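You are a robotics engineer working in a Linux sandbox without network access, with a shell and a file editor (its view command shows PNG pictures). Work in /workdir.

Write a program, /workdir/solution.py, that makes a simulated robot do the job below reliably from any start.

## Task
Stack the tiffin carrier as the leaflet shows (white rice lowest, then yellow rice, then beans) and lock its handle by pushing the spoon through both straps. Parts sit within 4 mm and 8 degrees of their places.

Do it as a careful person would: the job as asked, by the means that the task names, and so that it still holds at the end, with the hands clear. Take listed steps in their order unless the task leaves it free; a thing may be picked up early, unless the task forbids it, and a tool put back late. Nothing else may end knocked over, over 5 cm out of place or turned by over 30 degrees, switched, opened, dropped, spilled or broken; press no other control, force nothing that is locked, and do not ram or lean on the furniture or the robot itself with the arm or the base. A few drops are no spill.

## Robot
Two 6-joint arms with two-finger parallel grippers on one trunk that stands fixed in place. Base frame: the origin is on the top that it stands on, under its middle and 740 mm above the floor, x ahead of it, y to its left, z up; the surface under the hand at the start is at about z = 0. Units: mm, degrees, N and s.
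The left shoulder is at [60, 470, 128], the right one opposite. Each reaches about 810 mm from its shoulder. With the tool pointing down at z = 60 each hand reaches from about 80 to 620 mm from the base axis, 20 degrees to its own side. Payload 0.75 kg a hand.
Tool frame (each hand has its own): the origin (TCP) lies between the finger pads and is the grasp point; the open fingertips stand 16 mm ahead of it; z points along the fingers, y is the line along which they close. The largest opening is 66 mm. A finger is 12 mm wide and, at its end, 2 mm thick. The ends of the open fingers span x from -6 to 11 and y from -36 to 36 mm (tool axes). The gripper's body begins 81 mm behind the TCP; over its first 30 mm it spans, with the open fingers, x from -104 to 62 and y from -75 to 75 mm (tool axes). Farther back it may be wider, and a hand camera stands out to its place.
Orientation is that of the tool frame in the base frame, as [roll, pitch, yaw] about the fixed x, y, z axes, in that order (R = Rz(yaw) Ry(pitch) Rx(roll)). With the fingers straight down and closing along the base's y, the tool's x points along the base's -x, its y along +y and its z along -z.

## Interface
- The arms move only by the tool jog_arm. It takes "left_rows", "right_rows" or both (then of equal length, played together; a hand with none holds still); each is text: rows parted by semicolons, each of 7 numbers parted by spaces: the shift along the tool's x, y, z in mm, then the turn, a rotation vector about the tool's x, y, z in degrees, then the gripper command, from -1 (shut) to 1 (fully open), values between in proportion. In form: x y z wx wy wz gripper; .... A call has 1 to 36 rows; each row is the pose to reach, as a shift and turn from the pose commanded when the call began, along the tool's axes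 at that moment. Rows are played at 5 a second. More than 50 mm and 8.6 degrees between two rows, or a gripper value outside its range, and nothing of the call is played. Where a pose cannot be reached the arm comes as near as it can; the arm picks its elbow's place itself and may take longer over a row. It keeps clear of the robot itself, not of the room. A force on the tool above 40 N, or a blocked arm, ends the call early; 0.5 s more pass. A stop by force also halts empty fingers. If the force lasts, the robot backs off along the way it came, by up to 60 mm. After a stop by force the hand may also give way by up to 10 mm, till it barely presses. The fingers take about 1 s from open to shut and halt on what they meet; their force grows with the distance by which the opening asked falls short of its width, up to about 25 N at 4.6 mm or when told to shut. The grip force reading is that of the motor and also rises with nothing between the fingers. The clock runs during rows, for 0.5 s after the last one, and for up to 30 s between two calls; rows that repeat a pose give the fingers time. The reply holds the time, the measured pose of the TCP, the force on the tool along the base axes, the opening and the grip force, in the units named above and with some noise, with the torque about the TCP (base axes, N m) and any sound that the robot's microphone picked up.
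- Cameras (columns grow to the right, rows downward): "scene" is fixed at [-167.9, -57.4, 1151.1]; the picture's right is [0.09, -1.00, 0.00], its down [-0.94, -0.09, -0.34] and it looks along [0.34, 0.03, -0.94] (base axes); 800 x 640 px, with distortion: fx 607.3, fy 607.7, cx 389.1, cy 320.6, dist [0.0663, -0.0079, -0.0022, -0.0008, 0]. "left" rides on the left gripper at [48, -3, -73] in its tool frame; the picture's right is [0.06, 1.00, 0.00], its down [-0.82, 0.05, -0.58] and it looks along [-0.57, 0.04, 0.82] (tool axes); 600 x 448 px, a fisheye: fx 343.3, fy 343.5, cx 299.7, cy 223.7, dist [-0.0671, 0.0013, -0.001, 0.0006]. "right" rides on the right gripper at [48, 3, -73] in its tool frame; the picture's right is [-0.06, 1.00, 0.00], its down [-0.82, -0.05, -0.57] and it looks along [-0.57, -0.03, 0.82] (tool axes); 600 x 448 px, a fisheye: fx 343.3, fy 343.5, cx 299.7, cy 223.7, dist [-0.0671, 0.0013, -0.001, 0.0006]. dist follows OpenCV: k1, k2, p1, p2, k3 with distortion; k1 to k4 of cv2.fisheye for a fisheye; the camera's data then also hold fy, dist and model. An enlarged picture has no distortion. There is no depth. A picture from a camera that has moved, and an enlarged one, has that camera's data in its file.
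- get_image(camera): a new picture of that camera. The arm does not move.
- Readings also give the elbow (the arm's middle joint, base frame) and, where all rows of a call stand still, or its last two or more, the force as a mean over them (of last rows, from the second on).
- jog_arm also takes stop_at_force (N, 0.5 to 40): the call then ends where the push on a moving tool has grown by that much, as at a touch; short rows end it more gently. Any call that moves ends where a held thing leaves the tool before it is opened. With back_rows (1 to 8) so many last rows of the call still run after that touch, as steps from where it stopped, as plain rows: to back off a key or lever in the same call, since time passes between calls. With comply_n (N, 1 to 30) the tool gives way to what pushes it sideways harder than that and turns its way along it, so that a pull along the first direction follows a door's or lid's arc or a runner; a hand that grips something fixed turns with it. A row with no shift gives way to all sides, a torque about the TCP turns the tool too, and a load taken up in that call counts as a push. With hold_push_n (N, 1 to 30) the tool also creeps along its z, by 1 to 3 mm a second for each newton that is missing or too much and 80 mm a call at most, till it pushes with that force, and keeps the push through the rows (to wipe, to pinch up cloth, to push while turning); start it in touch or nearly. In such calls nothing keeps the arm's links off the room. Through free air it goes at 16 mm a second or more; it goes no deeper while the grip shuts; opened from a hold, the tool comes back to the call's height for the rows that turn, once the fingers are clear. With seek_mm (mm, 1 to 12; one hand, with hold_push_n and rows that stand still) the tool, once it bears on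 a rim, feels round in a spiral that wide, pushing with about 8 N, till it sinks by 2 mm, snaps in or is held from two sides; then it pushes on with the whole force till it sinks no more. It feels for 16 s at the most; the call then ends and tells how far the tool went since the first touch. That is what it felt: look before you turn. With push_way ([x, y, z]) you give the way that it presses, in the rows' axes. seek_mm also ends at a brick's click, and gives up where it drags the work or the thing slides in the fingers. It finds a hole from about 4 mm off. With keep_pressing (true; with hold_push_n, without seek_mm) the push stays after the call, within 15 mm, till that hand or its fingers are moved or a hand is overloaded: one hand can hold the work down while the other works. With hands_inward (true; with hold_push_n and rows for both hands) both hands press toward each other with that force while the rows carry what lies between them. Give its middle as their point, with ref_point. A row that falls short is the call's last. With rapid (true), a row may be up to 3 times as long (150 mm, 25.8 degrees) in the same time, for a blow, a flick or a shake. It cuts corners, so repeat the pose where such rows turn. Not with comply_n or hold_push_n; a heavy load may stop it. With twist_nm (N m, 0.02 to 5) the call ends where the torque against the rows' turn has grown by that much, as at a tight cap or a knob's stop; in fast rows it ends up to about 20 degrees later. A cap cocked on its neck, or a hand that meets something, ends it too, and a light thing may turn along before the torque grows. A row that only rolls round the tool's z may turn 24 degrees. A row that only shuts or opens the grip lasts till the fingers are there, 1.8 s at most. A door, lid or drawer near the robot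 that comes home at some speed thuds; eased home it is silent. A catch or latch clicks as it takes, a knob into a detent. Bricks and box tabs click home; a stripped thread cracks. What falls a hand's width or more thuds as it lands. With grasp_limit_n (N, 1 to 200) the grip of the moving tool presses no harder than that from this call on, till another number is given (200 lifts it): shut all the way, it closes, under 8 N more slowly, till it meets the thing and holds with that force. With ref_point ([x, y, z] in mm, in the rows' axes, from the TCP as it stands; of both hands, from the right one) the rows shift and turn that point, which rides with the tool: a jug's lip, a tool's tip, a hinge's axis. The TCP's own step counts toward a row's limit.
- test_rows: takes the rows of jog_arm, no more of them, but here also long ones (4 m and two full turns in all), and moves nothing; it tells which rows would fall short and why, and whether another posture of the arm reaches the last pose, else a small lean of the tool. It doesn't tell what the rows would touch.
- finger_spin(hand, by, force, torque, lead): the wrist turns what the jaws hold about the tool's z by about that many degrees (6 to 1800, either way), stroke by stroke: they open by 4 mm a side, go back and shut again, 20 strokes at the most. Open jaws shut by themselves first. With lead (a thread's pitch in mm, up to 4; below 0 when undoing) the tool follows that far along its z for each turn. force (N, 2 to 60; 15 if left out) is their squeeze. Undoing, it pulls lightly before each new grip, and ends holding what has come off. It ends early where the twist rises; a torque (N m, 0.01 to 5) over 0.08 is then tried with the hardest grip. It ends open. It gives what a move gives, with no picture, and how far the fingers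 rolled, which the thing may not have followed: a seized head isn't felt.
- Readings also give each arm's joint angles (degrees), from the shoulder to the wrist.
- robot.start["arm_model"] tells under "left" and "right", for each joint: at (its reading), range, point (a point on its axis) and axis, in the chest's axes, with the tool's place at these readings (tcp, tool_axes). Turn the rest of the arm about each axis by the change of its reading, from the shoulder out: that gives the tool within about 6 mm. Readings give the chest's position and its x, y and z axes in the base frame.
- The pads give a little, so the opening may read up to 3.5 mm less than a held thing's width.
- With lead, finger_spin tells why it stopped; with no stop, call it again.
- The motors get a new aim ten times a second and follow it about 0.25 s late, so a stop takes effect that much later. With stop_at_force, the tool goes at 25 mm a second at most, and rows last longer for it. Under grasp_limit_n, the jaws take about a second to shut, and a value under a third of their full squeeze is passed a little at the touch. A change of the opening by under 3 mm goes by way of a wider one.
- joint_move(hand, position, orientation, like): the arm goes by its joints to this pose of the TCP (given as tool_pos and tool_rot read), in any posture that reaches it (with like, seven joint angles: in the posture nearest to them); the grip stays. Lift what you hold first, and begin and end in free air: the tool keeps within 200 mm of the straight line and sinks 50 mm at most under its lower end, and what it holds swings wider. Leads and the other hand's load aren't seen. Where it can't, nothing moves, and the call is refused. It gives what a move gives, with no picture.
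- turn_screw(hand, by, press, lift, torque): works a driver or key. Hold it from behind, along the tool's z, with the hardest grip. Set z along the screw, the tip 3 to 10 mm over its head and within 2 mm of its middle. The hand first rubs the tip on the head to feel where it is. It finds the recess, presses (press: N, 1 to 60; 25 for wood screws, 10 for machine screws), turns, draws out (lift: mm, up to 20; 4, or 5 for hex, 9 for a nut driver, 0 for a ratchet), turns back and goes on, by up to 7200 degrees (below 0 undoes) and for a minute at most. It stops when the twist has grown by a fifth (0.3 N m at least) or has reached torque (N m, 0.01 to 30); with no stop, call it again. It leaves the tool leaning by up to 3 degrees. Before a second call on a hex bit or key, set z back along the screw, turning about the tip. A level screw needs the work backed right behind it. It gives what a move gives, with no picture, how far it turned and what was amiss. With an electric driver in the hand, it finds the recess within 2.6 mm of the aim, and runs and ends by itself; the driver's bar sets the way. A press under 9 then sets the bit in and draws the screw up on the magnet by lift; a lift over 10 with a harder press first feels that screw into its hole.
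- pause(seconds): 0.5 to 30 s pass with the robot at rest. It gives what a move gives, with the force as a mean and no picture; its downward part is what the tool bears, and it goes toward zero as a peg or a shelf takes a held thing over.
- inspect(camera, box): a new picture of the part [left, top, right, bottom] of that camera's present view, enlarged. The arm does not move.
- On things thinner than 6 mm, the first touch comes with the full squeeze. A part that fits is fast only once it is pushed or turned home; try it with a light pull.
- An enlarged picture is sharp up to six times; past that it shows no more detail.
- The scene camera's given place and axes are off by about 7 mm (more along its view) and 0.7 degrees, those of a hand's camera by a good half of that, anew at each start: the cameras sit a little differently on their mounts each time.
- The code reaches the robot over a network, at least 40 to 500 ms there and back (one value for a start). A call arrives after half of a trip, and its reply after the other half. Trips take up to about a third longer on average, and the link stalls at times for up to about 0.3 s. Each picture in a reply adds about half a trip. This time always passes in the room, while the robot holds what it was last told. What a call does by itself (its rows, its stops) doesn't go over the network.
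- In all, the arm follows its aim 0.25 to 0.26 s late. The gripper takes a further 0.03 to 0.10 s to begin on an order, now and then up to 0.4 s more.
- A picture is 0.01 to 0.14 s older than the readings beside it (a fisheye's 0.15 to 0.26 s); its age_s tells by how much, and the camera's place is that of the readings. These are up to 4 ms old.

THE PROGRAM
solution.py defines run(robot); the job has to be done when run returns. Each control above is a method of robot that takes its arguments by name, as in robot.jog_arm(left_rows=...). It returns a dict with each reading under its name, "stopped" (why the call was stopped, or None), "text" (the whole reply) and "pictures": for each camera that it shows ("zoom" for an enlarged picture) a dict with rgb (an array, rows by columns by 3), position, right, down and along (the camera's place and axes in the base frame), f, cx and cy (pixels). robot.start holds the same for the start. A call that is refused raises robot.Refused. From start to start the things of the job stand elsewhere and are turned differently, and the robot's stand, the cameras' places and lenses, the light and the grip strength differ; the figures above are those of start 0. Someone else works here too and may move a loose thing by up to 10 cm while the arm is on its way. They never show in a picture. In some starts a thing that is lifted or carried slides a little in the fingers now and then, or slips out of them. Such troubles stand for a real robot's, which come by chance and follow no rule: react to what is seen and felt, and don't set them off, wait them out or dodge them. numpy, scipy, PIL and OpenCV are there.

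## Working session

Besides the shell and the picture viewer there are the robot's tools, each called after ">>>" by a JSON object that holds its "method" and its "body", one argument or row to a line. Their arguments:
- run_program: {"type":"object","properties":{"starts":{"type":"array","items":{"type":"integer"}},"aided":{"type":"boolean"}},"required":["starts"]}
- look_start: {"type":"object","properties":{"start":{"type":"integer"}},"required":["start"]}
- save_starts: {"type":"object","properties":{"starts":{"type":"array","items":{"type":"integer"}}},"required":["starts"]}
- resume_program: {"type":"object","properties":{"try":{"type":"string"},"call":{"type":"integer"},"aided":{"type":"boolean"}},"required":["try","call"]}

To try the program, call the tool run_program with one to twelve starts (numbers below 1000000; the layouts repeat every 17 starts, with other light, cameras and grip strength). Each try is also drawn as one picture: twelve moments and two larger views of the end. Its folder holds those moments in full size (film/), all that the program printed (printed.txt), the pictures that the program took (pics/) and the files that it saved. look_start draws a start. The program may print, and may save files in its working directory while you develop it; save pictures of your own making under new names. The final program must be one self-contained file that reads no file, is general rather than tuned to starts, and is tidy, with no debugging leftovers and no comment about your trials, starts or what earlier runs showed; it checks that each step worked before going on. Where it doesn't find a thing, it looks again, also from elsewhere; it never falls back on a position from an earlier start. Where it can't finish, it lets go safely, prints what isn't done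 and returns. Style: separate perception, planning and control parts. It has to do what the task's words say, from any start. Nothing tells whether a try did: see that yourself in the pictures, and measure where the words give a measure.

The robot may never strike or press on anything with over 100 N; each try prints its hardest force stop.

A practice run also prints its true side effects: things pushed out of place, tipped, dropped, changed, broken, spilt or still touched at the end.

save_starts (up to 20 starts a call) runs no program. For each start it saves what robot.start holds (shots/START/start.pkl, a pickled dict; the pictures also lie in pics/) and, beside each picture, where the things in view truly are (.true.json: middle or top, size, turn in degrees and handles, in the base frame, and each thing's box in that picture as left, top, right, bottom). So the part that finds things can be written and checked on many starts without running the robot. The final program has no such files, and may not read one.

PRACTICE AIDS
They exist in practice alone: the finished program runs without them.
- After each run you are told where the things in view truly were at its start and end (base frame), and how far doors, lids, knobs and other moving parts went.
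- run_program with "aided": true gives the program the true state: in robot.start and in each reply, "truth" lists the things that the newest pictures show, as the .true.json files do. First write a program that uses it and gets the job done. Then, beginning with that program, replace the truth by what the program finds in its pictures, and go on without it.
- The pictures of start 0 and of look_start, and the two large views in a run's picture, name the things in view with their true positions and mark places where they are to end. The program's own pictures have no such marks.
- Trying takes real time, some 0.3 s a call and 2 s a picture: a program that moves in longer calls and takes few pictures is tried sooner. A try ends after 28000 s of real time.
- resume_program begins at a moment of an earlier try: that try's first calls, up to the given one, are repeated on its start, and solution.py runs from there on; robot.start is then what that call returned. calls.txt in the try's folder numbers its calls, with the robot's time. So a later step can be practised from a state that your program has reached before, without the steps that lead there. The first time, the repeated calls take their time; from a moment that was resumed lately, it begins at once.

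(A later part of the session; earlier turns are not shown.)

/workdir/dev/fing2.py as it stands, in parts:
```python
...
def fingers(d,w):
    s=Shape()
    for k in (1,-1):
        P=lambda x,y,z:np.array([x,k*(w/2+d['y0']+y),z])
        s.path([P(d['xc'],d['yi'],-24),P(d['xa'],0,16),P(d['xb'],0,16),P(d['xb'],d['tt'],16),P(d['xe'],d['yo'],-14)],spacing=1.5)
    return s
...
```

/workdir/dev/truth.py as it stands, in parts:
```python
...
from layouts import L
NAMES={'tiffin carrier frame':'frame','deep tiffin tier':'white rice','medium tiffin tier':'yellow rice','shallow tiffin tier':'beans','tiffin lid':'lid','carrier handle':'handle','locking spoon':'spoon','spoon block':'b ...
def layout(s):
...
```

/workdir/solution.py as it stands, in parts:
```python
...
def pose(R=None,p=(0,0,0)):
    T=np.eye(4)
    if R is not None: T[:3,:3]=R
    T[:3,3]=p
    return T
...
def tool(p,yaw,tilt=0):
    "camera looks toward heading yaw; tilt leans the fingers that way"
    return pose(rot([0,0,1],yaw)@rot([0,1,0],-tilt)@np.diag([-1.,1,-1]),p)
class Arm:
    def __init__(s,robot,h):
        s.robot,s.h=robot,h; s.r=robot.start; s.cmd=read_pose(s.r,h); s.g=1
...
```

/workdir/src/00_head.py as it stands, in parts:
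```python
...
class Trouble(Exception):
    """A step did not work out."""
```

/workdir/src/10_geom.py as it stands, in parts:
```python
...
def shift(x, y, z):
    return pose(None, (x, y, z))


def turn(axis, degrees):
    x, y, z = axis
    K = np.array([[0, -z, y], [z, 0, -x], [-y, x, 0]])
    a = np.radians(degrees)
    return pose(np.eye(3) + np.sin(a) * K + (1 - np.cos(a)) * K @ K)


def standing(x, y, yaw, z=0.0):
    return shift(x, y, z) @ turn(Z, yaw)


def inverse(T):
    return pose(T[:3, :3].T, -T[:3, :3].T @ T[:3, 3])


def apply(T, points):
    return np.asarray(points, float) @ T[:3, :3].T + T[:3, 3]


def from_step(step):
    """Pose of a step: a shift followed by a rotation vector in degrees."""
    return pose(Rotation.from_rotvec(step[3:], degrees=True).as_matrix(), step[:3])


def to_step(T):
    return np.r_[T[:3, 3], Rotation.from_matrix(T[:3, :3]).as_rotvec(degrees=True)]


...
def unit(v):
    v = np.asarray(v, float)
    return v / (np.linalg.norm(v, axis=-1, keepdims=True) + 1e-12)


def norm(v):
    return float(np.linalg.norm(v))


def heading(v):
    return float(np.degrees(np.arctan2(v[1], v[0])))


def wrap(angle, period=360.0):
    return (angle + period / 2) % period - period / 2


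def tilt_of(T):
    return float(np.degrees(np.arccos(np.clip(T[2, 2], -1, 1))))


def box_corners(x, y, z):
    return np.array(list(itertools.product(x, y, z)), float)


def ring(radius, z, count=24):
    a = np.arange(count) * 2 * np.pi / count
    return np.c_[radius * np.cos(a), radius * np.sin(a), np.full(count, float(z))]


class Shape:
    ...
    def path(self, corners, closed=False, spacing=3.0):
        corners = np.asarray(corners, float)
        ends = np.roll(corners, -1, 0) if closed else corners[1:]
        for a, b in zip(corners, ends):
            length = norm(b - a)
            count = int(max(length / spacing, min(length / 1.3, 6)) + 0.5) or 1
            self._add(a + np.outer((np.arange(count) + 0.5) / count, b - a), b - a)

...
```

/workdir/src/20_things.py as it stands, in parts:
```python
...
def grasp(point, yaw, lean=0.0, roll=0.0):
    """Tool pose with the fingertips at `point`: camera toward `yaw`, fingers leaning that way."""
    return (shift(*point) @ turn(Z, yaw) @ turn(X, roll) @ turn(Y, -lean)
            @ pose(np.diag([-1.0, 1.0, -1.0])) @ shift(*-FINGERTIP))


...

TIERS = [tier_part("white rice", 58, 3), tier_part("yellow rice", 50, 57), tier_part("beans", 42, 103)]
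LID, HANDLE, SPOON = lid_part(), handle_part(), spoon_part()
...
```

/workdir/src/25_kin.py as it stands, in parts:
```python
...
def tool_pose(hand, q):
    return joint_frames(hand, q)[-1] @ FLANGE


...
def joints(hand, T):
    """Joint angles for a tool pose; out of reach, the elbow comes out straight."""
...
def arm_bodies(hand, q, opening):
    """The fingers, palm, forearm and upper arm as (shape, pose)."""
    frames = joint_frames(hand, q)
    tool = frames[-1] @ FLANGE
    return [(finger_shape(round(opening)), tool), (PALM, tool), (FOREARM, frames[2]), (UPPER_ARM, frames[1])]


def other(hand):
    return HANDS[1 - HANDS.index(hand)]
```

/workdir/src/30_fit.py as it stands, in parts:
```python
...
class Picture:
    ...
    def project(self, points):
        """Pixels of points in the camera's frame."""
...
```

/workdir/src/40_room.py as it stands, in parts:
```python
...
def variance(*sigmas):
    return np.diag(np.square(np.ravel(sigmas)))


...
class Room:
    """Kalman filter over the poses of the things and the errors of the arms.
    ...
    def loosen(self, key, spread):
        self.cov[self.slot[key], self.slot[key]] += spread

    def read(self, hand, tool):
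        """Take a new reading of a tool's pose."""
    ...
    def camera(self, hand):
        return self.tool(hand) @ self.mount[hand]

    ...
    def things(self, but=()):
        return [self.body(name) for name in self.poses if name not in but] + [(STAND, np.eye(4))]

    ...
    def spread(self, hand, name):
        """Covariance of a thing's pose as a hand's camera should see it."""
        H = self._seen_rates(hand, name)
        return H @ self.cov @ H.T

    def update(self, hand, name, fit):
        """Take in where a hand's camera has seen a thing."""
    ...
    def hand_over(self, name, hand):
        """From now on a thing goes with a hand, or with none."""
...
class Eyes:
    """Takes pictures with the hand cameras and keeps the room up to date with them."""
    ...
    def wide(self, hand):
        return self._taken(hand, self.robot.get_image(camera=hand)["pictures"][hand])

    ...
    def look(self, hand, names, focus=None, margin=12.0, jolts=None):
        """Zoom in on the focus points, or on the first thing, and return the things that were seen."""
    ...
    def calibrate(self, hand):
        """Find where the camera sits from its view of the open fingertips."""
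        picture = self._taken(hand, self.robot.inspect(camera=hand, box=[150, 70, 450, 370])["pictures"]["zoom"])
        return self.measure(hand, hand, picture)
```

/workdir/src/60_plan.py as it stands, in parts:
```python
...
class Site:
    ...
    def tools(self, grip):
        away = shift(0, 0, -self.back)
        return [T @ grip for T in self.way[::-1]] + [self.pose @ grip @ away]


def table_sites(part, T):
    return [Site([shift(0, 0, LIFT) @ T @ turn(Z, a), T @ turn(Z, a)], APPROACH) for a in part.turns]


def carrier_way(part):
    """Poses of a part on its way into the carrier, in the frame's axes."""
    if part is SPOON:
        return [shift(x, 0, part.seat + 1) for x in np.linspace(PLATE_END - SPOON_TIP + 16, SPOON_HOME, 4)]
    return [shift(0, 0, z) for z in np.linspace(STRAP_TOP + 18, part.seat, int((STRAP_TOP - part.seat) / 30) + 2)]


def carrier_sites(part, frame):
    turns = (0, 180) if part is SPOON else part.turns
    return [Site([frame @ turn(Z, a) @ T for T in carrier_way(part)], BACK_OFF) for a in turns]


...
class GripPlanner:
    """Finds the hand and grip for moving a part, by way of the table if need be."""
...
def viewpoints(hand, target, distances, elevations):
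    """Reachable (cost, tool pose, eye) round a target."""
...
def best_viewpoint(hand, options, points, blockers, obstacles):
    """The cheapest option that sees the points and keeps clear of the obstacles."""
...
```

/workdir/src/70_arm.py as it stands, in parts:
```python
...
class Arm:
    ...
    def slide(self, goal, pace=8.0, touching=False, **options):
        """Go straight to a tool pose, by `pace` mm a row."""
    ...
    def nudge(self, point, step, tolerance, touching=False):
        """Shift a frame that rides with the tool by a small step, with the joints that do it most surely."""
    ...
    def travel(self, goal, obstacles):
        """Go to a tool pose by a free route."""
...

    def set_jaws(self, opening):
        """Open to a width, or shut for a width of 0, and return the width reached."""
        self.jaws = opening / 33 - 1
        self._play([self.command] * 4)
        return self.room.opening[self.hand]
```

```bash
cd /workdir; cat > src/50_find.py <<'E'
# ----------------------------------------------------------------------------
# Perception: finding things
# ----------------------------------------------------------------------------

E
cat > src/80_job.py <<'E'
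# ----------------------------------------------------------------------------
# Control: the job
# ----------------------------------------------------------------------------

ON_TABLE = variance(25, 25, 0.3, 0.15, 0.15, 12)
MOVED = variance(12, 12, 0, 0, 0, 8)
SLIPPED = variance(3, 3, 3, 5, 5, 5)
CREEP = variance(0.2, 0.2, 0.2, 0.25, 0.25, 0.25)
STRAP_TIPS = box_corners((-STRAP_OUT, STRAP_OUT), (-9, 9), (HOLE_LOW - 5, STRAP_TOP))


def hovering(hand, bearing, radius=230.0, height=290.0, lean=0.0):
    """Tool pose at a bearing from the shoulder, counted toward the other arm."""
    yaw = bearing if hand == "right" else -bearing
    return grasp(SHOULDERS[hand] * [1, 1, 0] + apply(turn(Z, yaw), (radius, 0, height)), yaw, lean)


class Job:
    def __init__(self, robot):
        self.room = Room(robot.start)
        self.eyes = Eyes(robot, self.room)
        self.arms = {hand: Arm(robot, self.room, hand) for hand in HANDS}
        self.placed = []

    # Getting about

    def go(self, hand, T):
        arm = self.arms[hand]
        arm.travel(T, self.room.things(but=[arm.load]) + self.room.arm(other(hand)))

    def park(self, hand):
        home = hovering(hand, 0)
        if norm(self.room.tool(hand)[:3, 3] - home[:3, 3]) > 40:
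            self.arms[hand].jaws = 1.0
            self.go(hand, home)

    # Taking a part

    def obstacles(self, part):
        return self.room.things(but=[part.name] + ["block"] * (part is SPOON))

    def plan(self, part):
        """The next transfer of a part, and whether it ends in the carrier."""
        planner = GripPlanner(part, self.obstacles(part))
        sources = table_sites(part, self.room.pose(part.name))
        targets = carrier_sites(part, self.room.pose("frame"))
        direct = planner.direct(sources, targets)
        if direct is None or direct.cost > 4.5:
            relay = planner.relay(sources, targets)
            if relay and (direct is None or relay.cost < direct.cost - 2):
                return relay, False
        if direct is None:
            raise Trouble(f"no grip takes the {part.name} to the carrier")
        return direct, True

    def pick(self, part, transfer):
        """Grip a part and lift it. False if it is no longer where the plan had it."""
        room, name, hand = self.room, part.name, transfer.hand
        arm, planned = self.arms[hand], room.pose(part.name)
        grip = inverse(planned) @ transfer.source.pose @ transfer.grip
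        self.park(other(hand))
        arm.jaws = part.opening / 33 - 1
        self.go(hand, planned @ grip @ shift(0, 0, -APPROACH))
        tolerance = np.array([3.0, 2.0, 1.8, 2.0, 3.0, 3.0])
        for back in (APPROACH, 28, 0):
            if back < APPROACH:
                arm.slide(room.pose(name) @ grip @ shift(0, 0, -back))
            for _ in range(3):
                seen = self.eyes.look(hand, [name], margin=20, jolts={name: MOVED})
                drift = to_step(inverse(planned) @ room.pose(name))
                if not seen or norm(drift[:3]) > 20 or (abs(drift[5]) > 12 and part is not LID):
                    arm.slide(room.tool(hand) @ shift(0, 0, back - APPROACH))
                    if not seen:
                        self.search(name)
                    return False
                step = to_step(inverse(room.tool(hand)) @ room.pose(name) @ grip)
                if back or (np.abs(step) < tolerance).all():
                    break
                arm.nudge(room.tool(hand), step, tolerance)
        width = arm.set_jaws(0)
        if not max(part.width - 5, 0.7) < width < part.width + 3:
            arm.set_jaws(part.opening)
            arm.slide(room.tool(hand) @ shift(0, 0, -APPROACH))
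            room.loosen(name, MOVED / 9)
            raise Trouble(f"the fingers missed the {name}")
        room.hand_over(name, hand)
        room.loosen(name, variance(1.5, 1.5, 1, 1.5, 1.5, 2))
        room.loosen((hand, "play"), Room.PLAY / 2)
        arm.slide(shift(0, 0, LIFT + 8) @ room.tool(hand), pace=5)
        self.check_hold(part, hand)
        return True

    def check_hold(self, part, hand):
        """See how a part lies in the fingers."""
        self.room.loosen(part.name, CREEP)
        if self.room.opening[hand] < max(part.width - 6, 0.7) or not self.eyes.look(
                hand, [part.name], jolts={part.name: SLIPPED}):
            raise Trouble(f"the {part.name} is no longer in the hand")

    def tool_for(self, part, T):
        """The tool pose that brings a held part to T."""
        return T @ inverse(self.room.poses[part.name])

    def turned_as_held(self, part, transfer):
        """From the planned pose of a part to its pose as it is held: a turn that leaves it the same."""
        planned = inverse(transfer.grip)
        return min((turn(Z, a) for a in part.turns),
                   key=lambda T: norm(to_step(inverse(planned @ T) @ self.room.poses[part.name])[3:]))

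    def release(self, part, hand, back):
        arm = self.arms[hand]
        self.room.hand_over(part.name, None)
        arm.set_jaws(part.opening)
        arm.sag = arm.bare_sag
        self.room.loosen(part.name, variance(1, 1, 1.5, 1.5, 1.5, 1.5))
        self.room.loosen((hand, "play"), Room.PLAY / 2)
        arm.slide(self.room.tool(hand) @ shift(0, 0, -back), pace=5)

    def set_down(self, part, hand, spot):
        """Stand a held part on the table."""
        arm = self.arms[hand]
        self.go(hand, self.tool_for(part, shift(0, 0, LIFT) @ spot))
        self.check_hold(part, hand)
        arm.slide(self.tool_for(part, shift(0, 0, 10) @ spot), pace=5)
        arm.sag = arm.bare_sag
        arm.slide(self.tool_for(part, shift(0, 0, -4) @ spot), pace=2.5, touching=True)
        self.release(part, hand, APPROACH)
        T = self.room.pose(part.name)
        self.room.put(part.name, standing(*T[:2, 3], heading(T[:3, 0])) @ part.rest, variance(4, 4, 0.5, 1, 0.5, 3))
        self.eyes.look(hand, [part.name], jolts={part.name: MOVED})

    # Putting a part in

    def post_watcher(self, part, transfer):
        """Bring the free hand to where its camera sees the part go in."""
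        room, watcher = self.room, other(transfer.hand)
        frame = room.pose("frame")
        sweep = [arm_bodies(transfer.hand, joints(transfer.hand, T), part.opening)
                 for T in transfer.target.tools(transfer.grip)]
        points = apply(frame, np.r_[STRAP_TIPS, ring(52, STRAP_TOP + 10, 8), ring(52, part.seat + 30, 8)])
        target = apply(frame, (0, 0, 165))
        options = [(cost + 2.5 * (unit(eye - target) @ frame[:3, 0]) ** 2 + 2 * abs(unit(eye - target)[2] - 0.5), T, eye)
                   for cost, T, eye in viewpoints(watcher, target, (250, 310, 380, 460), (20, 30, 42, 55))]
        obstacles = room.things() + room.arm(transfer.hand) + sum(sweep, [])
        obstacles += [(part.shape, T) for T in transfer.target.way]
        self.arms[watcher].jaws = 1.0
        self.go(watcher, best_viewpoint(watcher, options, points, sweep[0] + sweep[-2], obstacles))
        if not self.eyes.look(watcher, ["frame"], margin=25, jolts={"frame": MOVED}):
            self.search("frame")
            raise Trouble("the frame is not where it was")

    def watch(self, part, hand, own=True):
        """Look at a held part and the straps, with one or both cameras."""
        room, name = self.room, part.name
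        if room.opening[hand] < max(part.width - 6, 0.7):
            raise Trouble(f"the {name} is no longer in the hand")
        room.loosen(name, CREEP)
        focus = np.r_[apply(room.pose(name), part.shape.skin), apply(room.pose("frame"), STRAP_TIPS)]
        seen = self.eyes.look(other(hand), ["frame", name], focus, jolts={name: SLIPPED})
        if own or name not in seen:
            seen += self.eyes.look(hand, [name, "frame"], focus, jolts={name: SLIPPED})
        if name not in seen:
            raise Trouble(f"the {name} is not to be seen in the hand")

    def miss(self, part, goal, point=np.eye(4)):
        """The step that would bring a point of a part to where it is with the part at its goal."""
        return to_step(inverse(self.room.pose(part.name) @ point) @ self.room.pose("frame") @ goal @ point)

    def move_part(self, part, hand, goal, **options):
        self.arms[hand].slide(self.tool_for(part, self.room.pose("frame") @ goal), **options)

    def steer(self, part, hand, goal, tolerance, point=np.eye(4), tries=6, touching=False):
        """Bring a held part to a goal in the frame's axes, by sight."""
        tolerance = np.array(tolerance, float)
        for attempt in range(tries + 1):
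            self.watch(part, hand, own=attempt == 0 or part is SPOON)
            step = self.miss(part, goal, point)
            if (np.abs(step) < tolerance * (1 + attempt / 10)).all():
                return True
            if attempt < tries:
                self.arms[hand].nudge(self.room.pose(part.name) @ point, step, tolerance, touching)
        return False

    def thread(self, part, hand, home):
        """Lower a tier, the lid or the handle between and over the straps to its seat."""
        def at(z):
            return shift(0, 0, z - part.seat) @ home

        arm = self.arms[hand]
        loops = shift(0, 0, STRAP_TOP - part.entry)
        yaw = 90 if part is LID else 1.8
        self.steer(part, hand, at(STRAP_TOP + 9), (1.5, 3, 3.5, 2, 1.5, 1.5 * yaw))
        for _ in range(6):
            self.move_part(part, hand, at(part.entry + 5), pace=4)
            self.steer(part, hand, at(part.entry + 5), (0.9, 1.8, 2.5, 2, 1.5, yaw), loops)
            self.move_part(part, hand, at(part.entry - 13), pace=3, touching=True)
            self.watch(part, hand)
            if all(apply(inverse(self.room.pose("frame")) @ self.room.pose(part.name), (x, 0, 0))[2] < part.entry - 4
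                   for x in (-56, 56)):
                break
        else:
            raise Trouble(f"the {part.name} does not go over the straps")
        for z in np.linspace(part.entry - 13, part.seat + 8, int((part.entry - part.seat + 20) / 42) + 1)[1:]:
            self.move_part(part, hand, at(z), pace=5)
            self.steer(part, hand, at(z), (1.5, 1.5, 5, 2.5, 2, 1.5 * yaw), tries=2)
        arm.sag = arm.bare_sag
        self.move_part(part, hand, at(part.seat - 3), pace=2.5, touching=True)
        self.watch(part, hand)

    def lock(self, part, hand, home):
        """Push the spoon through both straps."""
        def at(tip):
            return home @ shift(tip - SPOON_TIP - SPOON_HOME, 0, 1)

        tip = shift(SPOON_TIP, 0, 0)
        for before, beyond in ((PLATE_END + 3, STRAP_IN - 14), (-STRAP_IN + 8, -STRAP_OUT - 12)):
            self.move_part(part, hand, at(before + 6), pace=5)
            self.steer(part, hand, at(before), (3, 1.2, 0.8, 5, 1.0, 1.2), tip)
            self.move_part(part, hand, at(beyond), pace=3, touching=True)
            self.watch(part, hand)
        self.move_part(part, hand, home, pace=3, touching=True)
        self.steer(part, hand, home, (1.2, 3, 3, 8, 3, 3), touching=True)

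    def insert(self, part, transfer):
        room, hand = self.room, transfer.hand
        home = inverse(room.pose("frame")) @ transfer.target.pose @ self.turned_as_held(part, transfer)
        home = standing(0, 0, heading(home[:3, 0]) if part is LID else 180 * (home[0, 0] < 0)) @ carrier_way(part)[-1]
        self.post_watcher(part, transfer)
        self.go(hand, self.tool_for(part, room.pose("frame") @ home @ inverse(carrier_way(part)[-1]) @ carrier_way(part)[0]))
        (self.lock if part is SPOON else self.thread)(part, hand, home)
        self.release(part, hand, BACK_OFF)
        arm = self.arms[hand]
        rise = max(STRAP_TOP + 25 - room.tool(hand)[2, 3], 15)
        arm.slide(shift(0, 0, rise) @ room.tool(hand), pace=10)
        self.eyes.look(other(hand), ["frame", part.name], apply(room.pose(part.name), part.shape.skin), jolts={part.name: SLIPPED})
        print("placed", part.name, self.miss(part, home).round(1))

    def add(self, part):
        """Bring one part from the table into the carrier."""
        for _ in range(8):
            transfer, last = self.plan(part)
            if not self.pick(part, transfer):
                continue
            if last:
                return self.insert(part, transfer)
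            self.set_down(part, transfer.hand, transfer.target.pose @ self.turned_as_held(part, transfer))
        raise Trouble(f"the {part.name} could not be brought in")

    def run(self):
        for hand in HANDS:
            self.eyes.calibrate(hand)
        self.survey()
        for part in PARTS:
            self.add(part)
            self.placed.append(part)
        for hand in HANDS:
            self.park(hand)


def run(robot):
    job = Job(robot)
    try:
        job.run()
    except Trouble as trouble:
        print("Not done:", trouble)
E
cat > dev/suffix.py <<'E'


# ======== development only ========
import pickle, time as _time, traceback
np.set_printoptions(precision=1, suppress=True, linewidth=200)
_NAMES={'tiffin carrier frame':'frame','deep tiffin tier':'white rice','medium tiffin tier':'yellow rice','shallow tiffin tier':'beans','tiffin lid':'lid','carrier handle':'handle','locking spoon':'spoon','spoon block':'block','leaflet':'leaflet'}
_S=dict(n=0,t=0,truth={},fresh={},file=None,fits=[],moves=[],job=None)
def log(*a):
    if _S['file'] is None: _S['file']=open('log.txt','w')
    print(f"[{_S['n']:3d} {_S['t']:5.0f}]",*a,file=_S['file'],flush=True)
class _Spy:
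    def __init__(s,robot):
        s._r=robot; s.start=robot.start; s.Refused=robot.Refused; s._note(robot.start)
    def _note(s,r):
        _S['t']=r.get('time',_S['t'])
        if r.get('truth') is not None:
            tr=r['truth']; tr=tr if isinstance(tr,list) else sum(tr.values(),[])
            _S['fresh']={_NAMES.get(o['name'],o['name']):o for o in tr}; _S['truth'].update(_S['fresh'])
    def __getattr__(s,k):
        f=getattr(s._r,k)
        def g(**kw):
            r=f(**kw); _S['n']+=1; s._note(r); _S['last']=r
            if r.get('stopped'): log('STOPPED',r['text'][:600])
            elif 'sound' in r and r['sound']: log('SOUND',r['sound'])
            return r
        return g
def _wrap(cls,name,before=None,after=None):
    f=getattr(cls,name)
    def g(self,*a,**k):
        x=before(self,*a,**k) if before else None
        r=f(self,*a,**k)
        if after: after(self,r,x,*a,**k)
        return r
    setattr(cls,name,g)
def _overlay(pic,fit,ok):
    if not hasattr(pic,'im'): pic.im=pic.rgb[:,:,::-1].copy()
    if fit.count:
        px=pic.project(apply(fit.T,fit.points))
        for p,w in zip(px,fit.support):
            cv2.circle(pic.im,tuple(int(v) for v in p*16),14,((0,255,0) if ok else (255,255,0)) if w>0.35 else (0,0,255),-1,cv2.LINE_AA,4)
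    cv2.putText(pic.im,str(_S['n']),(4,16),0,0.55,(0,255,255),1)
    cv2.imwrite(f"ov_{_S['n']:03d}.jpg",pic.im,[1,88])
def _fit_after(self,fit,x,hand,name,picture,extra=0):
    room=self.room; guess=inverse(room.camera(hand))@room.pose(name); d=to_step(inverse(guess)@fit.T)
    log(f"   fit {hand[0]} {name:11s} q{fit.quality:.2f} n{fit.count:3d} d{d} sd{np.sqrt(np.diag(room.spread(hand,name)+extra))}")
    _overlay(picture,fit,fit.quality>=self.GOOD_FIT)
    _S['fits'].append(dict(n=_S['n'],hand=hand,name=name,guess=guess,T=fit.T,q=fit.quality,count=fit.count,info=fit.information,spread=room.spread(hand,name)+extra,
        cam=room.camera(hand),read=dict(room.q),poses={n:room.pose(n) for n in room.poses},holder=dict(room.holder),joints={h:room.joints(h) for h in HANDS},opening=dict(room.opening),truth=_S['fresh']))
_wrap(Eyes,'fit',after=_fit_after)
def _follow_after(self,r,x,path,touching=False,**k):
    room=self.room; want=path[-1]-x; got=room.joints(self.hand)-x
    e=to_step(inverse(pose(None,tool_pose(self.hand,path[-1])[:3,3]))@pose(None,room.tool(self.hand)[:3,3]))[:3]
    L=_S['last']
    with np.printoptions(precision=2):
        log(f" move {self.hand[0]} {len(path):2d} want{want} miss{got-want} xyz{e.round(1)} sag{self.sag} F{np.round(L[self.hand+'_wrist_force'])} w{L[self.hand+'_grip_width']}")
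    _S['moves'].append(dict(n=_S['n'],hand=self.hand,want=want,got=got,q=room.q[self.hand],sag=self.sag,slack=self.slack,load=self.load,touching=touching,last=path[-1]-(path[-2] if len(path)>1 else x)))
_wrap(Arm,'follow',before=lambda s,*a,**k:s.room.joints(s.hand),after=_follow_after)
_wrap(Arm,'set_jaws',after=lambda s,r,x,o:log(' jaws',s.hand,o,'->',r))
def _true_rel(name):
    a,b=_S['truth'].get('frame'),_S['fresh'].get(name)
    if not a or not b: return ''
    F=standing(a['centre'][0],a['centre'][1],a['yaw'])
    return f"true c{apply(inverse(F),b['centre'])} yaw{wrap(b['yaw']-a['yaw'],180):.0f} tilt{b['tilt']}"
def _watch_after(self,r,x,part,hand,own=True):
    T=inverse(self.room.pose('frame'))@self.room.pose(part.name); c=(part.shape.low+part.shape.high)/2*[0,0,1]
    e=Rotation.from_matrix(T[:3,:3]).as_euler('xyz',degrees=True); e[2]=wrap(e[2],180)
    log(f"  WATCH {part.name} est c{apply(T,c)} rpy{e} z{T[2,3]:.1f} {_true_rel(part.name)}")
_wrap(Job,'watch',after=_watch_after)
for _n in ('pick','insert','set_down','release','post_watcher','park','steer','search'):
    if hasattr(Job,_n): _wrap(Job,_n,before=lambda s,*a,_n=_n,**k:log('==',_n,*[getattr(v,'name',v) for v in a if isinstance(v,(str,Part))]))
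_wrap(Job,'plan',after=lambda s,r,x,part:log('== plan',part.name,r[0].hand,f'cost {r[0].cost:.1f} tilt {180-tilt_of(r[0].grip):.0f} at',apply(r[0].grip,FINGERTIP),'last',r[1],r[0].target.pose[:3,3]))
_wrap(Job,'__init__',after=lambda s,r,x,robot:_S.update(job=s))
def _truth_pose(name):
    o=_S['truth'][name]; c=o['centre']
    return standing(c[0],c[1],o['yaw'],c[2]+3 if name=='spoon' else 0)
if not hasattr(Job,'survey'):
    def _survey(self):
        room=self.room
        for hand in HANDS:
            for bearing in (0,25,50,75,100):
                self.go(hand,hovering(hand,bearing,230,290,-15)); self.eyes.wide(hand)
                for name in list(_S['fresh']):
                    if name not in SHAPES: continue
                    T=_truth_pose(name); c=apply(inverse(room.camera(hand))@T,(0,0,30))
                    if name in ('leaflet','block'): room.put(name,T,ON_TABLE*0); continue
                    if name in room.poses or np.degrees(np.arctan2(abs(c[0]),c[2]))>22 or norm(c)>560: continue
                    room.put(name,T@from_step([3,-3,0,0,0,3]),variance(8,8,.3,.15,.15,5))
                    self.eyes.look(hand,[name],margin=40)
            self.park(hand)
        for name in _S['truth']:
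            if name in SHAPES and name not in room.poses: room.put(name,_truth_pose(name),variance(8,8,.3,.15,.15,5)); log('unseen',name)
        for name in room.poses: log('survey',name,to_step(inverse(_truth_pose(name))@room.pose(name)))
    Job.survey=_survey
    def _search(self,name):
        log('== search',name); self.eyes.wide('left'); self.eyes.wide('right'); self.room.put(name,_truth_pose(name),variance(5,5,.3,.15,.15,4))
    Job.search=_search
_run=run
def run(robot):
    t0=_time.time()
    try: _run(_Spy(robot))
    except Exception: print(traceback.format_exc()[-900:]); log(traceback.format_exc())
    pickle.dump((_S['fits'],_S['moves']),open('log.pkl','wb'))
    print(f"calls {_S['n']} sim {_S['t']:.0f}s real {_time.time()-t0:.0f}s")
E
cat > build.sh <<'E'
#!/bin/sh
cd /workdir; cat src/*.py > solution.py; [ "$1" = final ] || cat dev/suffix.py >> solution.py; python3 -c "import ast;ast.parse(open('solution.py').read())"; wc -l solution.py
E
chmod +x build.sh; ./build.sh
```

```text
1649 solution.py
```

>>> {"method": "run_program", "body": {
  "starts": [12],
  "aided": true
}}

```text
start 12: the program ran to its end; ended at 529 s after 326 calls; force stops 0; side effects: none; picture: runs/012_start12/film.png
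truly, at the start (base frame, mm): tiffin carrier frame middle [180.0, -15.0, 92.0], turned -11.0 degrees; deep tiffin tier middle [497.0, 144.0, 29.0], turned 101.0 degrees; medium tiffin tier middle [502.0, 346.0, 25.0], turned 90.0 degrees; shallow tiffin tier middle [310.0, 241.0, 21.0], turned -155.0 degrees; tiffin lid middle [421.0, -85.0, 12.0], turned 173.0 degrees; carrier handle middle [348.0, 103.0, 29.0], turned 6.0 degrees; locking spoon middle [284.0, -215.0, 23.0], turned -113.0 degrees; spoon block middle [281.0, -222.0, 12.0], turned -113.0 degrees; leaflet middle [647.0, -182.0, 133.0], turned -94.0 degrees
truly, at the end (base frame, mm): tiffin carrier frame middle [172.0, -14.0, 92.0], turned -11.0 degrees; deep tiffin tier middle [170.0, -13.0, 32.0], turned -11.0 degrees; medium tiffin tier middle [171.0, -13.0, 82.0], turned -11.0 degrees; shallow tiffin tier middle [171.0, -14.0, 124.0], turned -11.0 degrees; tiffin lid middle [172.0, -14.0, 153.0], turned -150.0 degrees; carrier handle middle [170.0, -15.0, 194.0], turned 169.0 degrees; locking spoon middle [184.0, -16.0, 167.0], turned -10.0 degrees; spoon block middle [281.0, -222.0, 12.0], turned -113.0 degrees
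placed white rice [ 2.  -0.5 -0.5  0.  -0.1 -0. ]
placed yellow rice [ 0.8 -0.4 -0.5  0.1 -0.  -0.1]
placed beans [ 0.5  1.4 -0.6  0.1  0.   0.1]
placed lid [ 0.7  0.7 -0.9  0.2 -0.3 -0. ]
placed handle [ 0.6 -1.2 -0.2 -0.  -0.  -0.1]
placed spoon [ 0.9 -1.   0.   1.2 -0.7 -1. ]
calls 326 sim 529s real 955s
```

View /workdir/runs/012_start12/film.png

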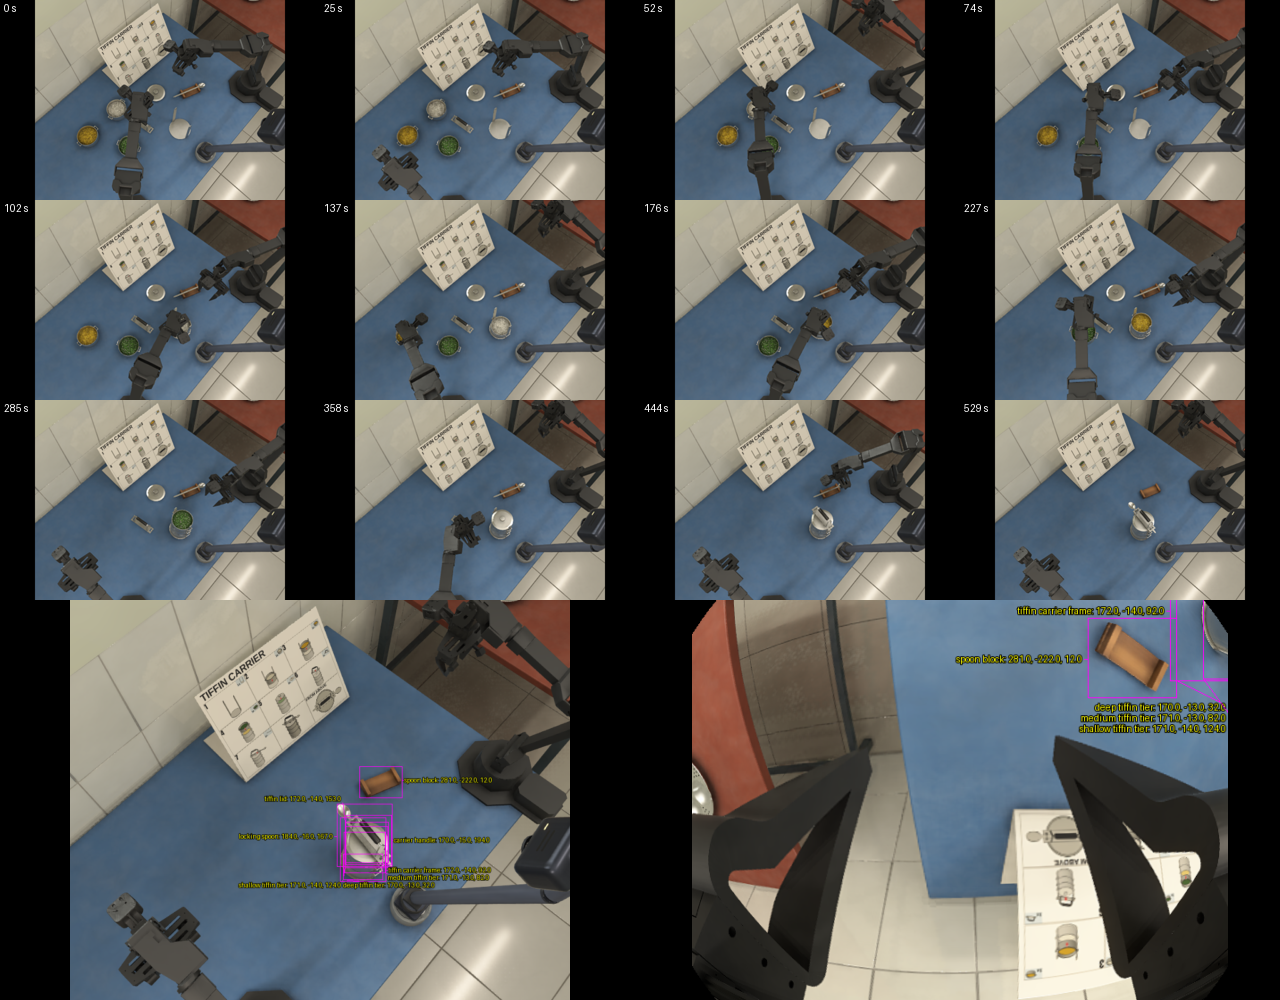

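```bash
cd /workdir/runs/012_start12; wc log.txt; grep -v " move " log.txt | cut -c1-150 | head -130
```

```text
  566 12569 67524 log.txt
[  3     2]    fit l left        q0.93 n 86 d[ 2.8 -2.3 -4.4  0.   0.   0.1] sd[4.1 4.1 4.  0.5 0.5 0.5]
[  4     2]    fit r right       q0.92 n101 d[-2.5  0.4  6.7 -0.1  0.2 -0.3] sd[4.1 4.1 4.  0.5 0.5 0.5]
[  7     7]    fit l yellow rice q0.82 n281 d[-11.3  15.9  -3.    2.3   1.2  -3.3] sd[30.  24.4 16.   2.8  2.4  6.5]
[ 10    10]    fit l white rice  q0.67 n396 d[ 0.7 -4.6  0.   0.1 -0.1 -2.6] sd[11.7 12.7  4.8  0.7  0.7  5.4]
[ 11    10]    fit l beans       q0.83 n278 d[-9.4  3.2 -0.2  0.1 -0.  -2.8] sd[9.2 9.2 1.1 0.3 0.3 5.2]
[ 14    13]    fit l handle      q0.66 n417 d[ 4.2  9.1 -0.8  0.3 -0.1 -2.7] sd[10.5 10.3  4.1  0.6  0.6  5.2]
[ 17    16]    fit l frame       q0.66 n648 d[ 2.8  9.2 -1.1  0.2  0.  -3. ] sd[10.9 10.1  4.5  0.7  0.6  5.2]
[ 19    19] == park left
[ 27    34]    fit r lid         q0.82 n229 d[-9.3  5.4  5.1 -2.1 -0.9 -3.4] sd[30.7 28.5 19.   2.7  2.5  6.5]
[ 28    34]    fit r spoon       q0.86 n207 d[-2.6  0.2  0.6 -0.  -0.1 -4.6] sd[9.5 9.6 1.6 0.4 0.4 5.3]
[ 32    39] == park right
[ 33    45] survey yellow rice [ 0.1 -5.7  0.   0.  -0.   0.3]
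[ 33    45] survey white rice [ 0.8 -4.1  0.   0.  -0.   0.1]
[ 33    45] survey beans [-4.1  0.9 -0.   0.  -0.   0.2]
[ 33    45] survey handle [ 4.4  1.1  0.   0.  -0.  -0.1]
[ 33    45] survey frame [ 4.3  3.3 -0.  -0.   0.  -0.2]
[ 33    45] survey leaflet [0. 0. 0. 0. 0. 0.]
[ 33    45] survey lid [ 1.3  1.6 -0.  -0.  -0.   3. ]
[ 33    45] survey spoon [ 0.3 -2.7  0.   0.  -0.  -1.1]
[ 33    45] survey block [0. 0. 0. 0. 0. 0.]
[ 33    45] == plan white rice left cost 0.6 tilt 0 at [ 5.3 50.8 46. ] last True [184.8 -12.6   3. ]
[ 33    45] == pick white rice
[ 33    45] == park right
[ 35    52]    fit l white rice  q0.73 n240 d[-2.8  1.5  2.7  0.2  0.5  0.2] sd[ 7.8 10.6  6.5  1.   1.1  1.3]
[ 37    54]    fit l white rice  q0.66 n265 d[0.3 0.1 0.4 0.1 0.1 0.1] sd[2.7 2.7 2.7 0.5 0.5 0.6]
[ 39    56]    fit l white rice  q0.66 n271 d[ 0.2  0.   0.1  0.1 -0.1  0. ] sd[1.9 1.9 2.5 0.4 0.5 0.4]
[ 41    58]    fit l white rice  q0.67 n270 d[-0.1  0.1  0.   0.1 -0.   0. ] sd[1.3 1.2 1.3 0.3 0.3 0.3]
[ 42    60]  jaws left 0 -> 1.7
[ 44    63]    fit l white rice  q0.69 n243 d[ 3.2  2.  -0.5  0.3 -0.2  2.4] sd[1.7 1.7 1.3 1.5 1.5 2. ]
[ 44    63] == insert white rice
[ 44    63] == post_watcher white rice
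[ 46    69]    fit r frame       q0.71 n649 d[-8.7 -2.2  1.   0.3  1.2 -0.8] sd[12.1  8.8  8.3  1.2  2.1  2.3]
[ 50    83] == steer white rice left
[ 51    83]    fit r frame       q0.71 n240 d[-0.1 -0.2  0.1  0.1  0.1 -0. ] sd[2.4 1.3 1.5 0.3 0.3 0.5]
[ 51    83]    fit r white rice  q0.77 n241 d[-0.8 -5.   0.5 -0.6 -0.6 -0.2] sd[6.  4.8 5.5 1.2 1.1 1.3]
[ 52    83]    fit l white rice  q0.77 n242 d[ 0.1  0.2 -0.1  0.1 -0.   0.1] sd[0.4 0.5 0.5 0.4 0.4 0.4]
[ 52    83]    fit l frame       q0.70 n139 d[-1.8 -3.4  0.4 -0.5  0.3 -0.1] sd[2.1 2.3 1.5 0.4 0.4 0.9]
[ 52    83]   WATCH white rice est c[  0.7  -8.8 228.5] rpy[-0.4 -0.6 -0.3] z199.5 true c[  0.5  -8.  228. ] yaw-1 tilt1
[ 54    85]    fit r frame       q0.71 n242 d[ 0.1  0.1  0.   0.   0.  -0. ] sd[2.4 1.4 1.5 0.3 0.3 0.5]
[ 54    85]    fit r white rice  q0.81 n316 d[-0.7 -0.9  0.7  0.1  0.2 -0.1] sd[1.8 1.4 2.3 0.5 0.4 0.9]
[ 54    85]   WATCH white rice est c[ -1.1  -2.1 225.2] rpy[0.6 0.4 0.1] z196.2 true c[ -0.6  -2.2 225. ] yaw0 tilt1
[ 55    89] == steer white rice left
[ 56    89]    fit r frame       q0.72 n286 d[ 0.  0. -0.  0. -0.  0.] sd[2.4 1.4 1.4 0.3 0.3 0.4]
[ 56    89]    fit r white rice  q0.68 n339 d[ 0.1 -0.9  0.2 -0.  -0.1  0. ] sd[2.8 2.4 3.1 0.6 0.6 0.9]
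[ 57    89]    fit l white rice  q0.76 n242 d[ 0.   0.2 -0.   0.  -0.1  0.1] sd[0.4 0.4 0.4 0.3 0.3 0.4]
[ 57    89]    fit l frame       q0.74 n136 d[-0.6 -1.9  0.6 -0.2  0.  -0. ] sd[1.5 1.7 1.4 0.4 0.3 0.6]
[ 57    89]   WATCH white rice est c[  0.2  -1.1 179. ] rpy[0.1 0.1 0.1] z150.0 true c[  0.2  -1.  179. ] yaw0 tilt0
[ 59    92]    fit r frame       q0.69 n274 d[ 0.1  0.2  0.2  0.  -0.   0. ] sd[2.4 1.4 1.5 0.3 0.3 0.4]
[ 59    92]    fit r white rice  q0.70 n349 d[-0.5 -1.   0.4  0.   0.  -0. ] sd[2.  1.7 2.5 0.5 0.5 0.7]
[ 60    92]    fit l white rice  q0.76 n238 d[-0.   0.2  0.   0.  -0.1  0. ] sd[0.3 0.3 0.3 0.3 0.3 0.3]
[ 60    92]    fit l frame       q0.72 n162 d[-0.8 -0.8  0.2  0.   0.1  0. ] sd[1.3 1.4 1.1 0.3 0.3 0.5]
[ 60    92]   WATCH white rice est c[  0.8   0.2 161.1] rpy[0.  0.1 0.1] z132.1 true c[  1.    0.2 161. ] yaw0 tilt0
[ 61    95] == steer white rice left
[ 62    95]    fit r frame       q0.71 n441 d[ 0.   0.3 -0.2  0.   0.   0. ] sd[2.4 1.4 1.6 0.3 0.3 0.4]
[ 62    95]    fit r white rice  q0.67 n351 d[-0.4 -1.1  0.4 -0.2  0.1 -0.1] sd[2.3 2.1 2.6 0.5 0.5 0.7]
[ 63    95]    fit l white rice  q0.69 n214 d[ 0.   0.1  0.  -0.  -0.   0. ] sd[0.3 0.3 0.3 0.3 0.3 0.3]
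[ 63    95]    fit l frame       q0.72 n215 d[-0.4 -0.6  0.2  0.   0.   0. ] sd[1.2 1.2 0.9 0.3 0.3 0.5]
[ 63    95]   WATCH white rice est c[ -0.3   0.6 123.4] rpy[-0.5  0.1 -0.1] z94.4 true c[ -0.2   1.  123. ] yaw0 tilt0
[ 64    99] == steer white rice left
[ 65    99]    fit r frame       q0.67 n470 d[-0.1  0.1 -0.1  0.  -0.   0. ] sd[2.4 1.4 1.7 0.2 0.3 0.4]
[ 65    99]    fit r white rice  q0.67 n359 d[-0.3 -1.1  0.3 -0.  -0.  -0.1] sd[2.2 2.1 2.6 0.5 0.5 0.7]
[ 66    99]    fit l white rice  q0.68 n209 d[-0.   0.1  0.  -0.1 -0.1  0. ] sd[0.3 0.3 0.3 0.3 0.3 0.3]
[ 66    99]    fit l frame       q0.71 n167 d[-0.1 -1.1  0.6 -0.1 -0.   0. ] sd[1.2 1.4 1.5 0.3 0.3 0.4]
[ 66    99]   WATCH white rice est c[ 0.1 -1.1 82.1] rpy[-0.4  0.2  0.1] z53.1 true c[ 0.2 -1.  82. ] yaw0 tilt0
[ 67   102] == steer white rice left
[ 68   102]    fit r frame       q0.69 n554 d[-0.1 -0.2 -0.1  0.  -0.   0.2] sd[2.4 1.3 1.5 0.2 0.3 0.4]
[ 68   102]    fit r white rice  q0.67 n360 d[-0.2 -1.4  0.8 -0.1 -0.  -0.1] sd[2.  2.1 2.6 0.5 0.5 0.6]
[ 69   102]    fit l white rice  q0.76 n208 d[ 0.   0.1  0.  -0.  -0.1  0. ] sd[0.3 0.3 0.3 0.3 0.3 0.3]
[ 69   102]    fit l frame       q0.79 n146 d[-0.6 -1.7  0.9 -0.2  0.1 -0. ] sd[0.9 1.1 1.2 0.3 0.3 0.4]
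[ 69   102]   WATCH white rice est c[ 0.  -1.4 39. ] rpy[0.2 0.4 0.1] z10.0 true c[ 0.4 -2.  39. ] yaw0 tilt0
[ 71   105]    fit r frame       q0.71 n557 d[0.  0.1 0.  0.  0.  0.1] sd[2.4 1.3 1.5 0.2 0.3 0.4]
[ 71   105]    fit r white rice  q0.61 n354 d[-0.3 -1.1  0.8 -0.4 -0.3  0.1] sd[1.2 1.5 1.5 0.4 0.4 0.5]
[ 72   105]    fit l white rice  q0.72 n210 d[ 0.2  0.   0.3 -0.1 -0.1  0. ] sd[0.3 0.3 0.3 0.3 0.3 0.3]
[ 72   105]    fit l frame       q0.77 n148 d[-0.2 -1.1  0.5 -0.1  0.   0. ] sd[0.7 0.8 0.9 0.3 0.2 0.3]
[ 72   105]   WATCH white rice est c[-2.   0.4 32.2] rpy[0.1 0.3 0.1] z3.2 true c[-1.  -0.2 32. ] yaw0 tilt0
[ 72   105] == release white rice left
[ 73   109]  jaws left 22 -> 22.3
[ 76   114]    fit r frame       q0.74 n310 d[-0.   0.1  0.1  0.   0.1  0.1] sd[2.2 1.2 1.4 0.2 0.3 0.4]
[ 76   114]    fit r white rice  q0.68 n373 d[ 0.2  0.1  0.3 -0.1 -0.3 -0. ] sd[1.1 1.1 1.7 1.5 1.5 1.5]
[ 76   114] == plan yellow rice left cost 0.3 tilt 0 at [ 0.  51.1 38. ] last True [183.4 -14.8  57. ]
[ 76   114] == pick yellow rice
[ 76   114] == park right
[ 79   128]    fit l yellow rice q0.85 n248 d[-3.1  0.9  1.2 -0.   0.3 -0.2] sd[6.3 5.9 4.8 0.9 0.7 1.2]
[ 81   130]    fit l yellow rice q0.79 n270 d[ 0.   0.3 -0.3  0.1  0.  -0. ] sd[2.2 2.4 2.5 0.5 0.4 0.5]
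[ 83   132]    fit l yellow rice q0.80 n261 d[-0.1  0.   0.7  0.1  0.1 -0. ] sd[1.6 1.9 2.1 0.5 0.4 0.4]
[ 84   134]  jaws left 0 -> 3.0
[ 86   137]    fit l yellow rice q0.79 n236 d[ 0.9  0.5 -0.7  0.6 -0.1 -0. ] sd[1.6 1.7 1.2 1.5 1.5 2. ]
[ 86   137] == insert yellow rice
[ 86   137] == post_watcher yellow rice
[ 88   142]    fit r frame       q0.65 n553 d[-2.5  0.7  0.2  0.1  0.2  0.2] sd[7.5 6.8 6.7 1.  0.9 1.1]
[ 92   156] == steer yellow rice left
[ 93   156]    fit r frame       q0.67 n260 d[-0.  -0.1 -0.   0.   0.   0. ] sd[2.3 1.2 1.3 0.2 0.3 0.4]
[ 93   156]    fit r yellow rice q0.72 n346 d[-0.5 -1.9  1.  -0.5 -0.1 -0.3] sd[5.3 4.1 5.2 1.1 0.9 1.2]
[ 94   156]    fit l yellow rice q0.78 n237 d[ 0.   0.1 -0.2  0.1 -0.   0. ] sd[0.4 0.4 0.4 0.3 0.4 0.4]
[ 94   156]    fit l frame       q0.66 n144 d[-1.6 -2.9  0.6 -0.4  0.2 -0.1] sd[2.  2.  1.5 0.3 0.4 0.6]
[ 94   156]   WATCH yellow rice est c[ -0.8  -2.3 226.1] rpy[-0.2  0.1 -0.2] z201.1 true c[ -0.8  -1.2 226. ] yaw0 tilt0
[ 96   158]    fit r frame       q0.67 n254 d[ 0.   0.1 -0.  -0.   0.   0. ] sd[2.2 1.4 1.4 0.3 0.3 0.4]
[ 96   158]    fit r yellow rice q0.73 n357 d[-0.9 -0.9  0.6 -0.2  0.1 -0.1] sd[1.4 1.3 2.3 0.5 0.4 0.6]
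[ 96   158]   WATCH yellow rice est c[ -1.4  -1.1 219.8] rpy[ 0.   0.1 -0.2] z194.8 true c[ -1.   -0.2 219. ] yaw0 tilt0
[ 97   162] == steer yellow rice left
[ 98   162]    fit r frame       q0.68 n279 d[ 0.1 -0.1  0.1 -0.1 -0.   0.1] sd[2.4 1.3 1.2 0.2 0.3 0.4]
[ 98   162]    fit r yellow rice q0.71 n391 d[ 0.1 -0.7  0.1  0.1 -0.  -0.1] sd[2.6 2.1 2.8 0.6 0.5 0.7]
[ 99   162]    fit l yellow rice q0.74 n236 d[ 0.1  0.2 -0.1  0.1 -0.1  0.1] sd[0.4 0.4 0.4 0.3 0.3 0.4]
[ 99   162]    fit l frame       q0.82 n113 d[-0.9 -1.7  0.5 -0.2  0.  -0.1] sd[1.5 1.7 1.5 0.3 0.3 0.4]
[ 99   162]   WATCH yellow rice est c[  1.3   0.4 180.7] rpy[ 0.5  0.2 -0.3] z155.7 true c[  1.8   1.4 180. ] yaw0 tilt1
[101   164]    fit r frame       q0.69 n259 d[-0.  -0.1 -0.2 -0.2  0.   0. ] sd[2.4 1.3 1.3 0.2 0.3 0.4]
[101   164]    fit r yellow rice q0.71 n390 d[-0.2 -0.5  0.6 -0.1  0.  -0.1] sd[1.1 1.  2.  0.4 0.4 0.5]
[101   164]   WATCH yellow rice est c[ -1.7  -0.4 181.4] rpy[ 0.2  0.7 -0.3] z156.4 true c[ -1.2   0.8 181. ] yaw0 tilt1
[103   166]    fit r frame       q0.67 n280 d[ 0.1  0.1  0.1 -0.1  0.   0. ] sd[2.5 1.2 1.3 0.2 0.3 0.4]
[103   166]    fit r yellow rice q0.69 n390 d[-0.2 -0.3 -0.1 -0.1  0.1 -0. ] sd[1.  0.9 0.9 0.4 0.4 0.5]
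[103   166]   WATCH yellow rice est c[ -0.   -0.4 181.7] rpy[ 0.1  0.3 -0.4] z156.7 true c[  0.  -0. 181.] yaw0 tilt0
[105   168]    fit r frame       q0.67 n252 d[ 0.1  0.1 -0.  -0.1 -0.  -0.1] sd[2.5 1.2 1.2 0.2 0.3 0.4]
[105   168]    fit r yellow rice q0.76 n359 d[-0.   0.2  0.1 -0.  -0.   0.1] sd[1.7 1.6 1.9 0.5 0.4 0.6]
[106   168]    fit l yellow rice q0.72 n227 d[ 0.1  0.2 -0.1  0.2 -0.1  0. ] sd[0.4 0.4 0.4 0.3 0.3 0.4]
[106   168]    fit l frame       q0.78 n149 d[-0.8 -0.8  0.2  0.   0.1 -0.1] sd[1.3 1.3 0.9 0.3 0.3 0.4]
[106   168]   WATCH yellow rice est c[  0.9  -1.4 164.8] rpy[-0.   0.2  0.1] z139.8 true c[  1.    0.2 164. ] yaw0 tilt0
[107   171] == steer yellow rice left
[108   171]    fit r frame       q0.66 n367 d[-0.1  0.1 -0.   0.  -0.   0. ] sd[2.5 1.2 1.1 0.2 0.3 0.4]
[108   171]    fit r yellow rice q0.75 n348 d[-0.5 -0.7  0.4 -0.1  0.  -0.1] sd[2.2 1.9 2.3 0.5 0.5 0.6]
[109   171]    fit l yellow rice q0.62 n198 d[ 0.   0.1 -0.   0.1 -0.1  0. ] sd[0.3 0.3 0.4 0.3 0.3 0.3]
[109   171]    fit l frame       q0.69 n198 d[-0.6 -0.7  0.2  0.1  0.1 -0.1] sd[1.1 1.1 0.9 0.2 0.3 0.4]
[109   171]   WATCH yellow rice est c[  0.9  -2.  132.4] rpy[-0.3 -0.1 -0. ] z107.4 true c[  1.2  -0.8 132. ] yaw0 tilt0
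[111   173]    fit r frame       q0.67 n388 d[ 0.1  0.2  0.1  0.  -0.  -0. ] sd[2.5 1.2 1.1 0.2 0.3 0.4]
[111   173]    fit r yellow rice q0.73 n346 d[-0.3 -0.7  0.1 -0.1  0.1 -0. ] sd[0.9 1.  1.8 0.4 0.4 0.5]
[111   173]   WATCH yellow rice est c[ -0.7  -0.3 126.9] rpy[ 0.5  0.3 -0.1] z101.9 true c[ -1.   -0.2 126. ] yaw0 tilt1
[112   176] == steer yellow rice left
[113   176]    fit r frame       q0.69 n415 d[ 0.   0.4 -0.2  0.1 -0.   0.1] sd[2.4 1.1 1.  0.2 0.3 0.4]
[113   176]    fit r yellow rice q0.75 n351 d[-0.1 -0.4  0.3 -0.1  0.1  0. ] sd[2.1 2.  2.6 0.5 0.5 0.6]
[114   176]    fit l yellow rice q0.63 n201 d[ 0.  -0.  -0.1  0.1  0.   0.1] sd[0.4 0.4 0.4 0.3 0.3 0.4]
[114   176]    fit l frame       q0.74 n145 d[-0.2 -1.   0.4 -0.1  0.   0. ] sd[1.2 1.4 1.2 0.3 0.3 0.4]
```

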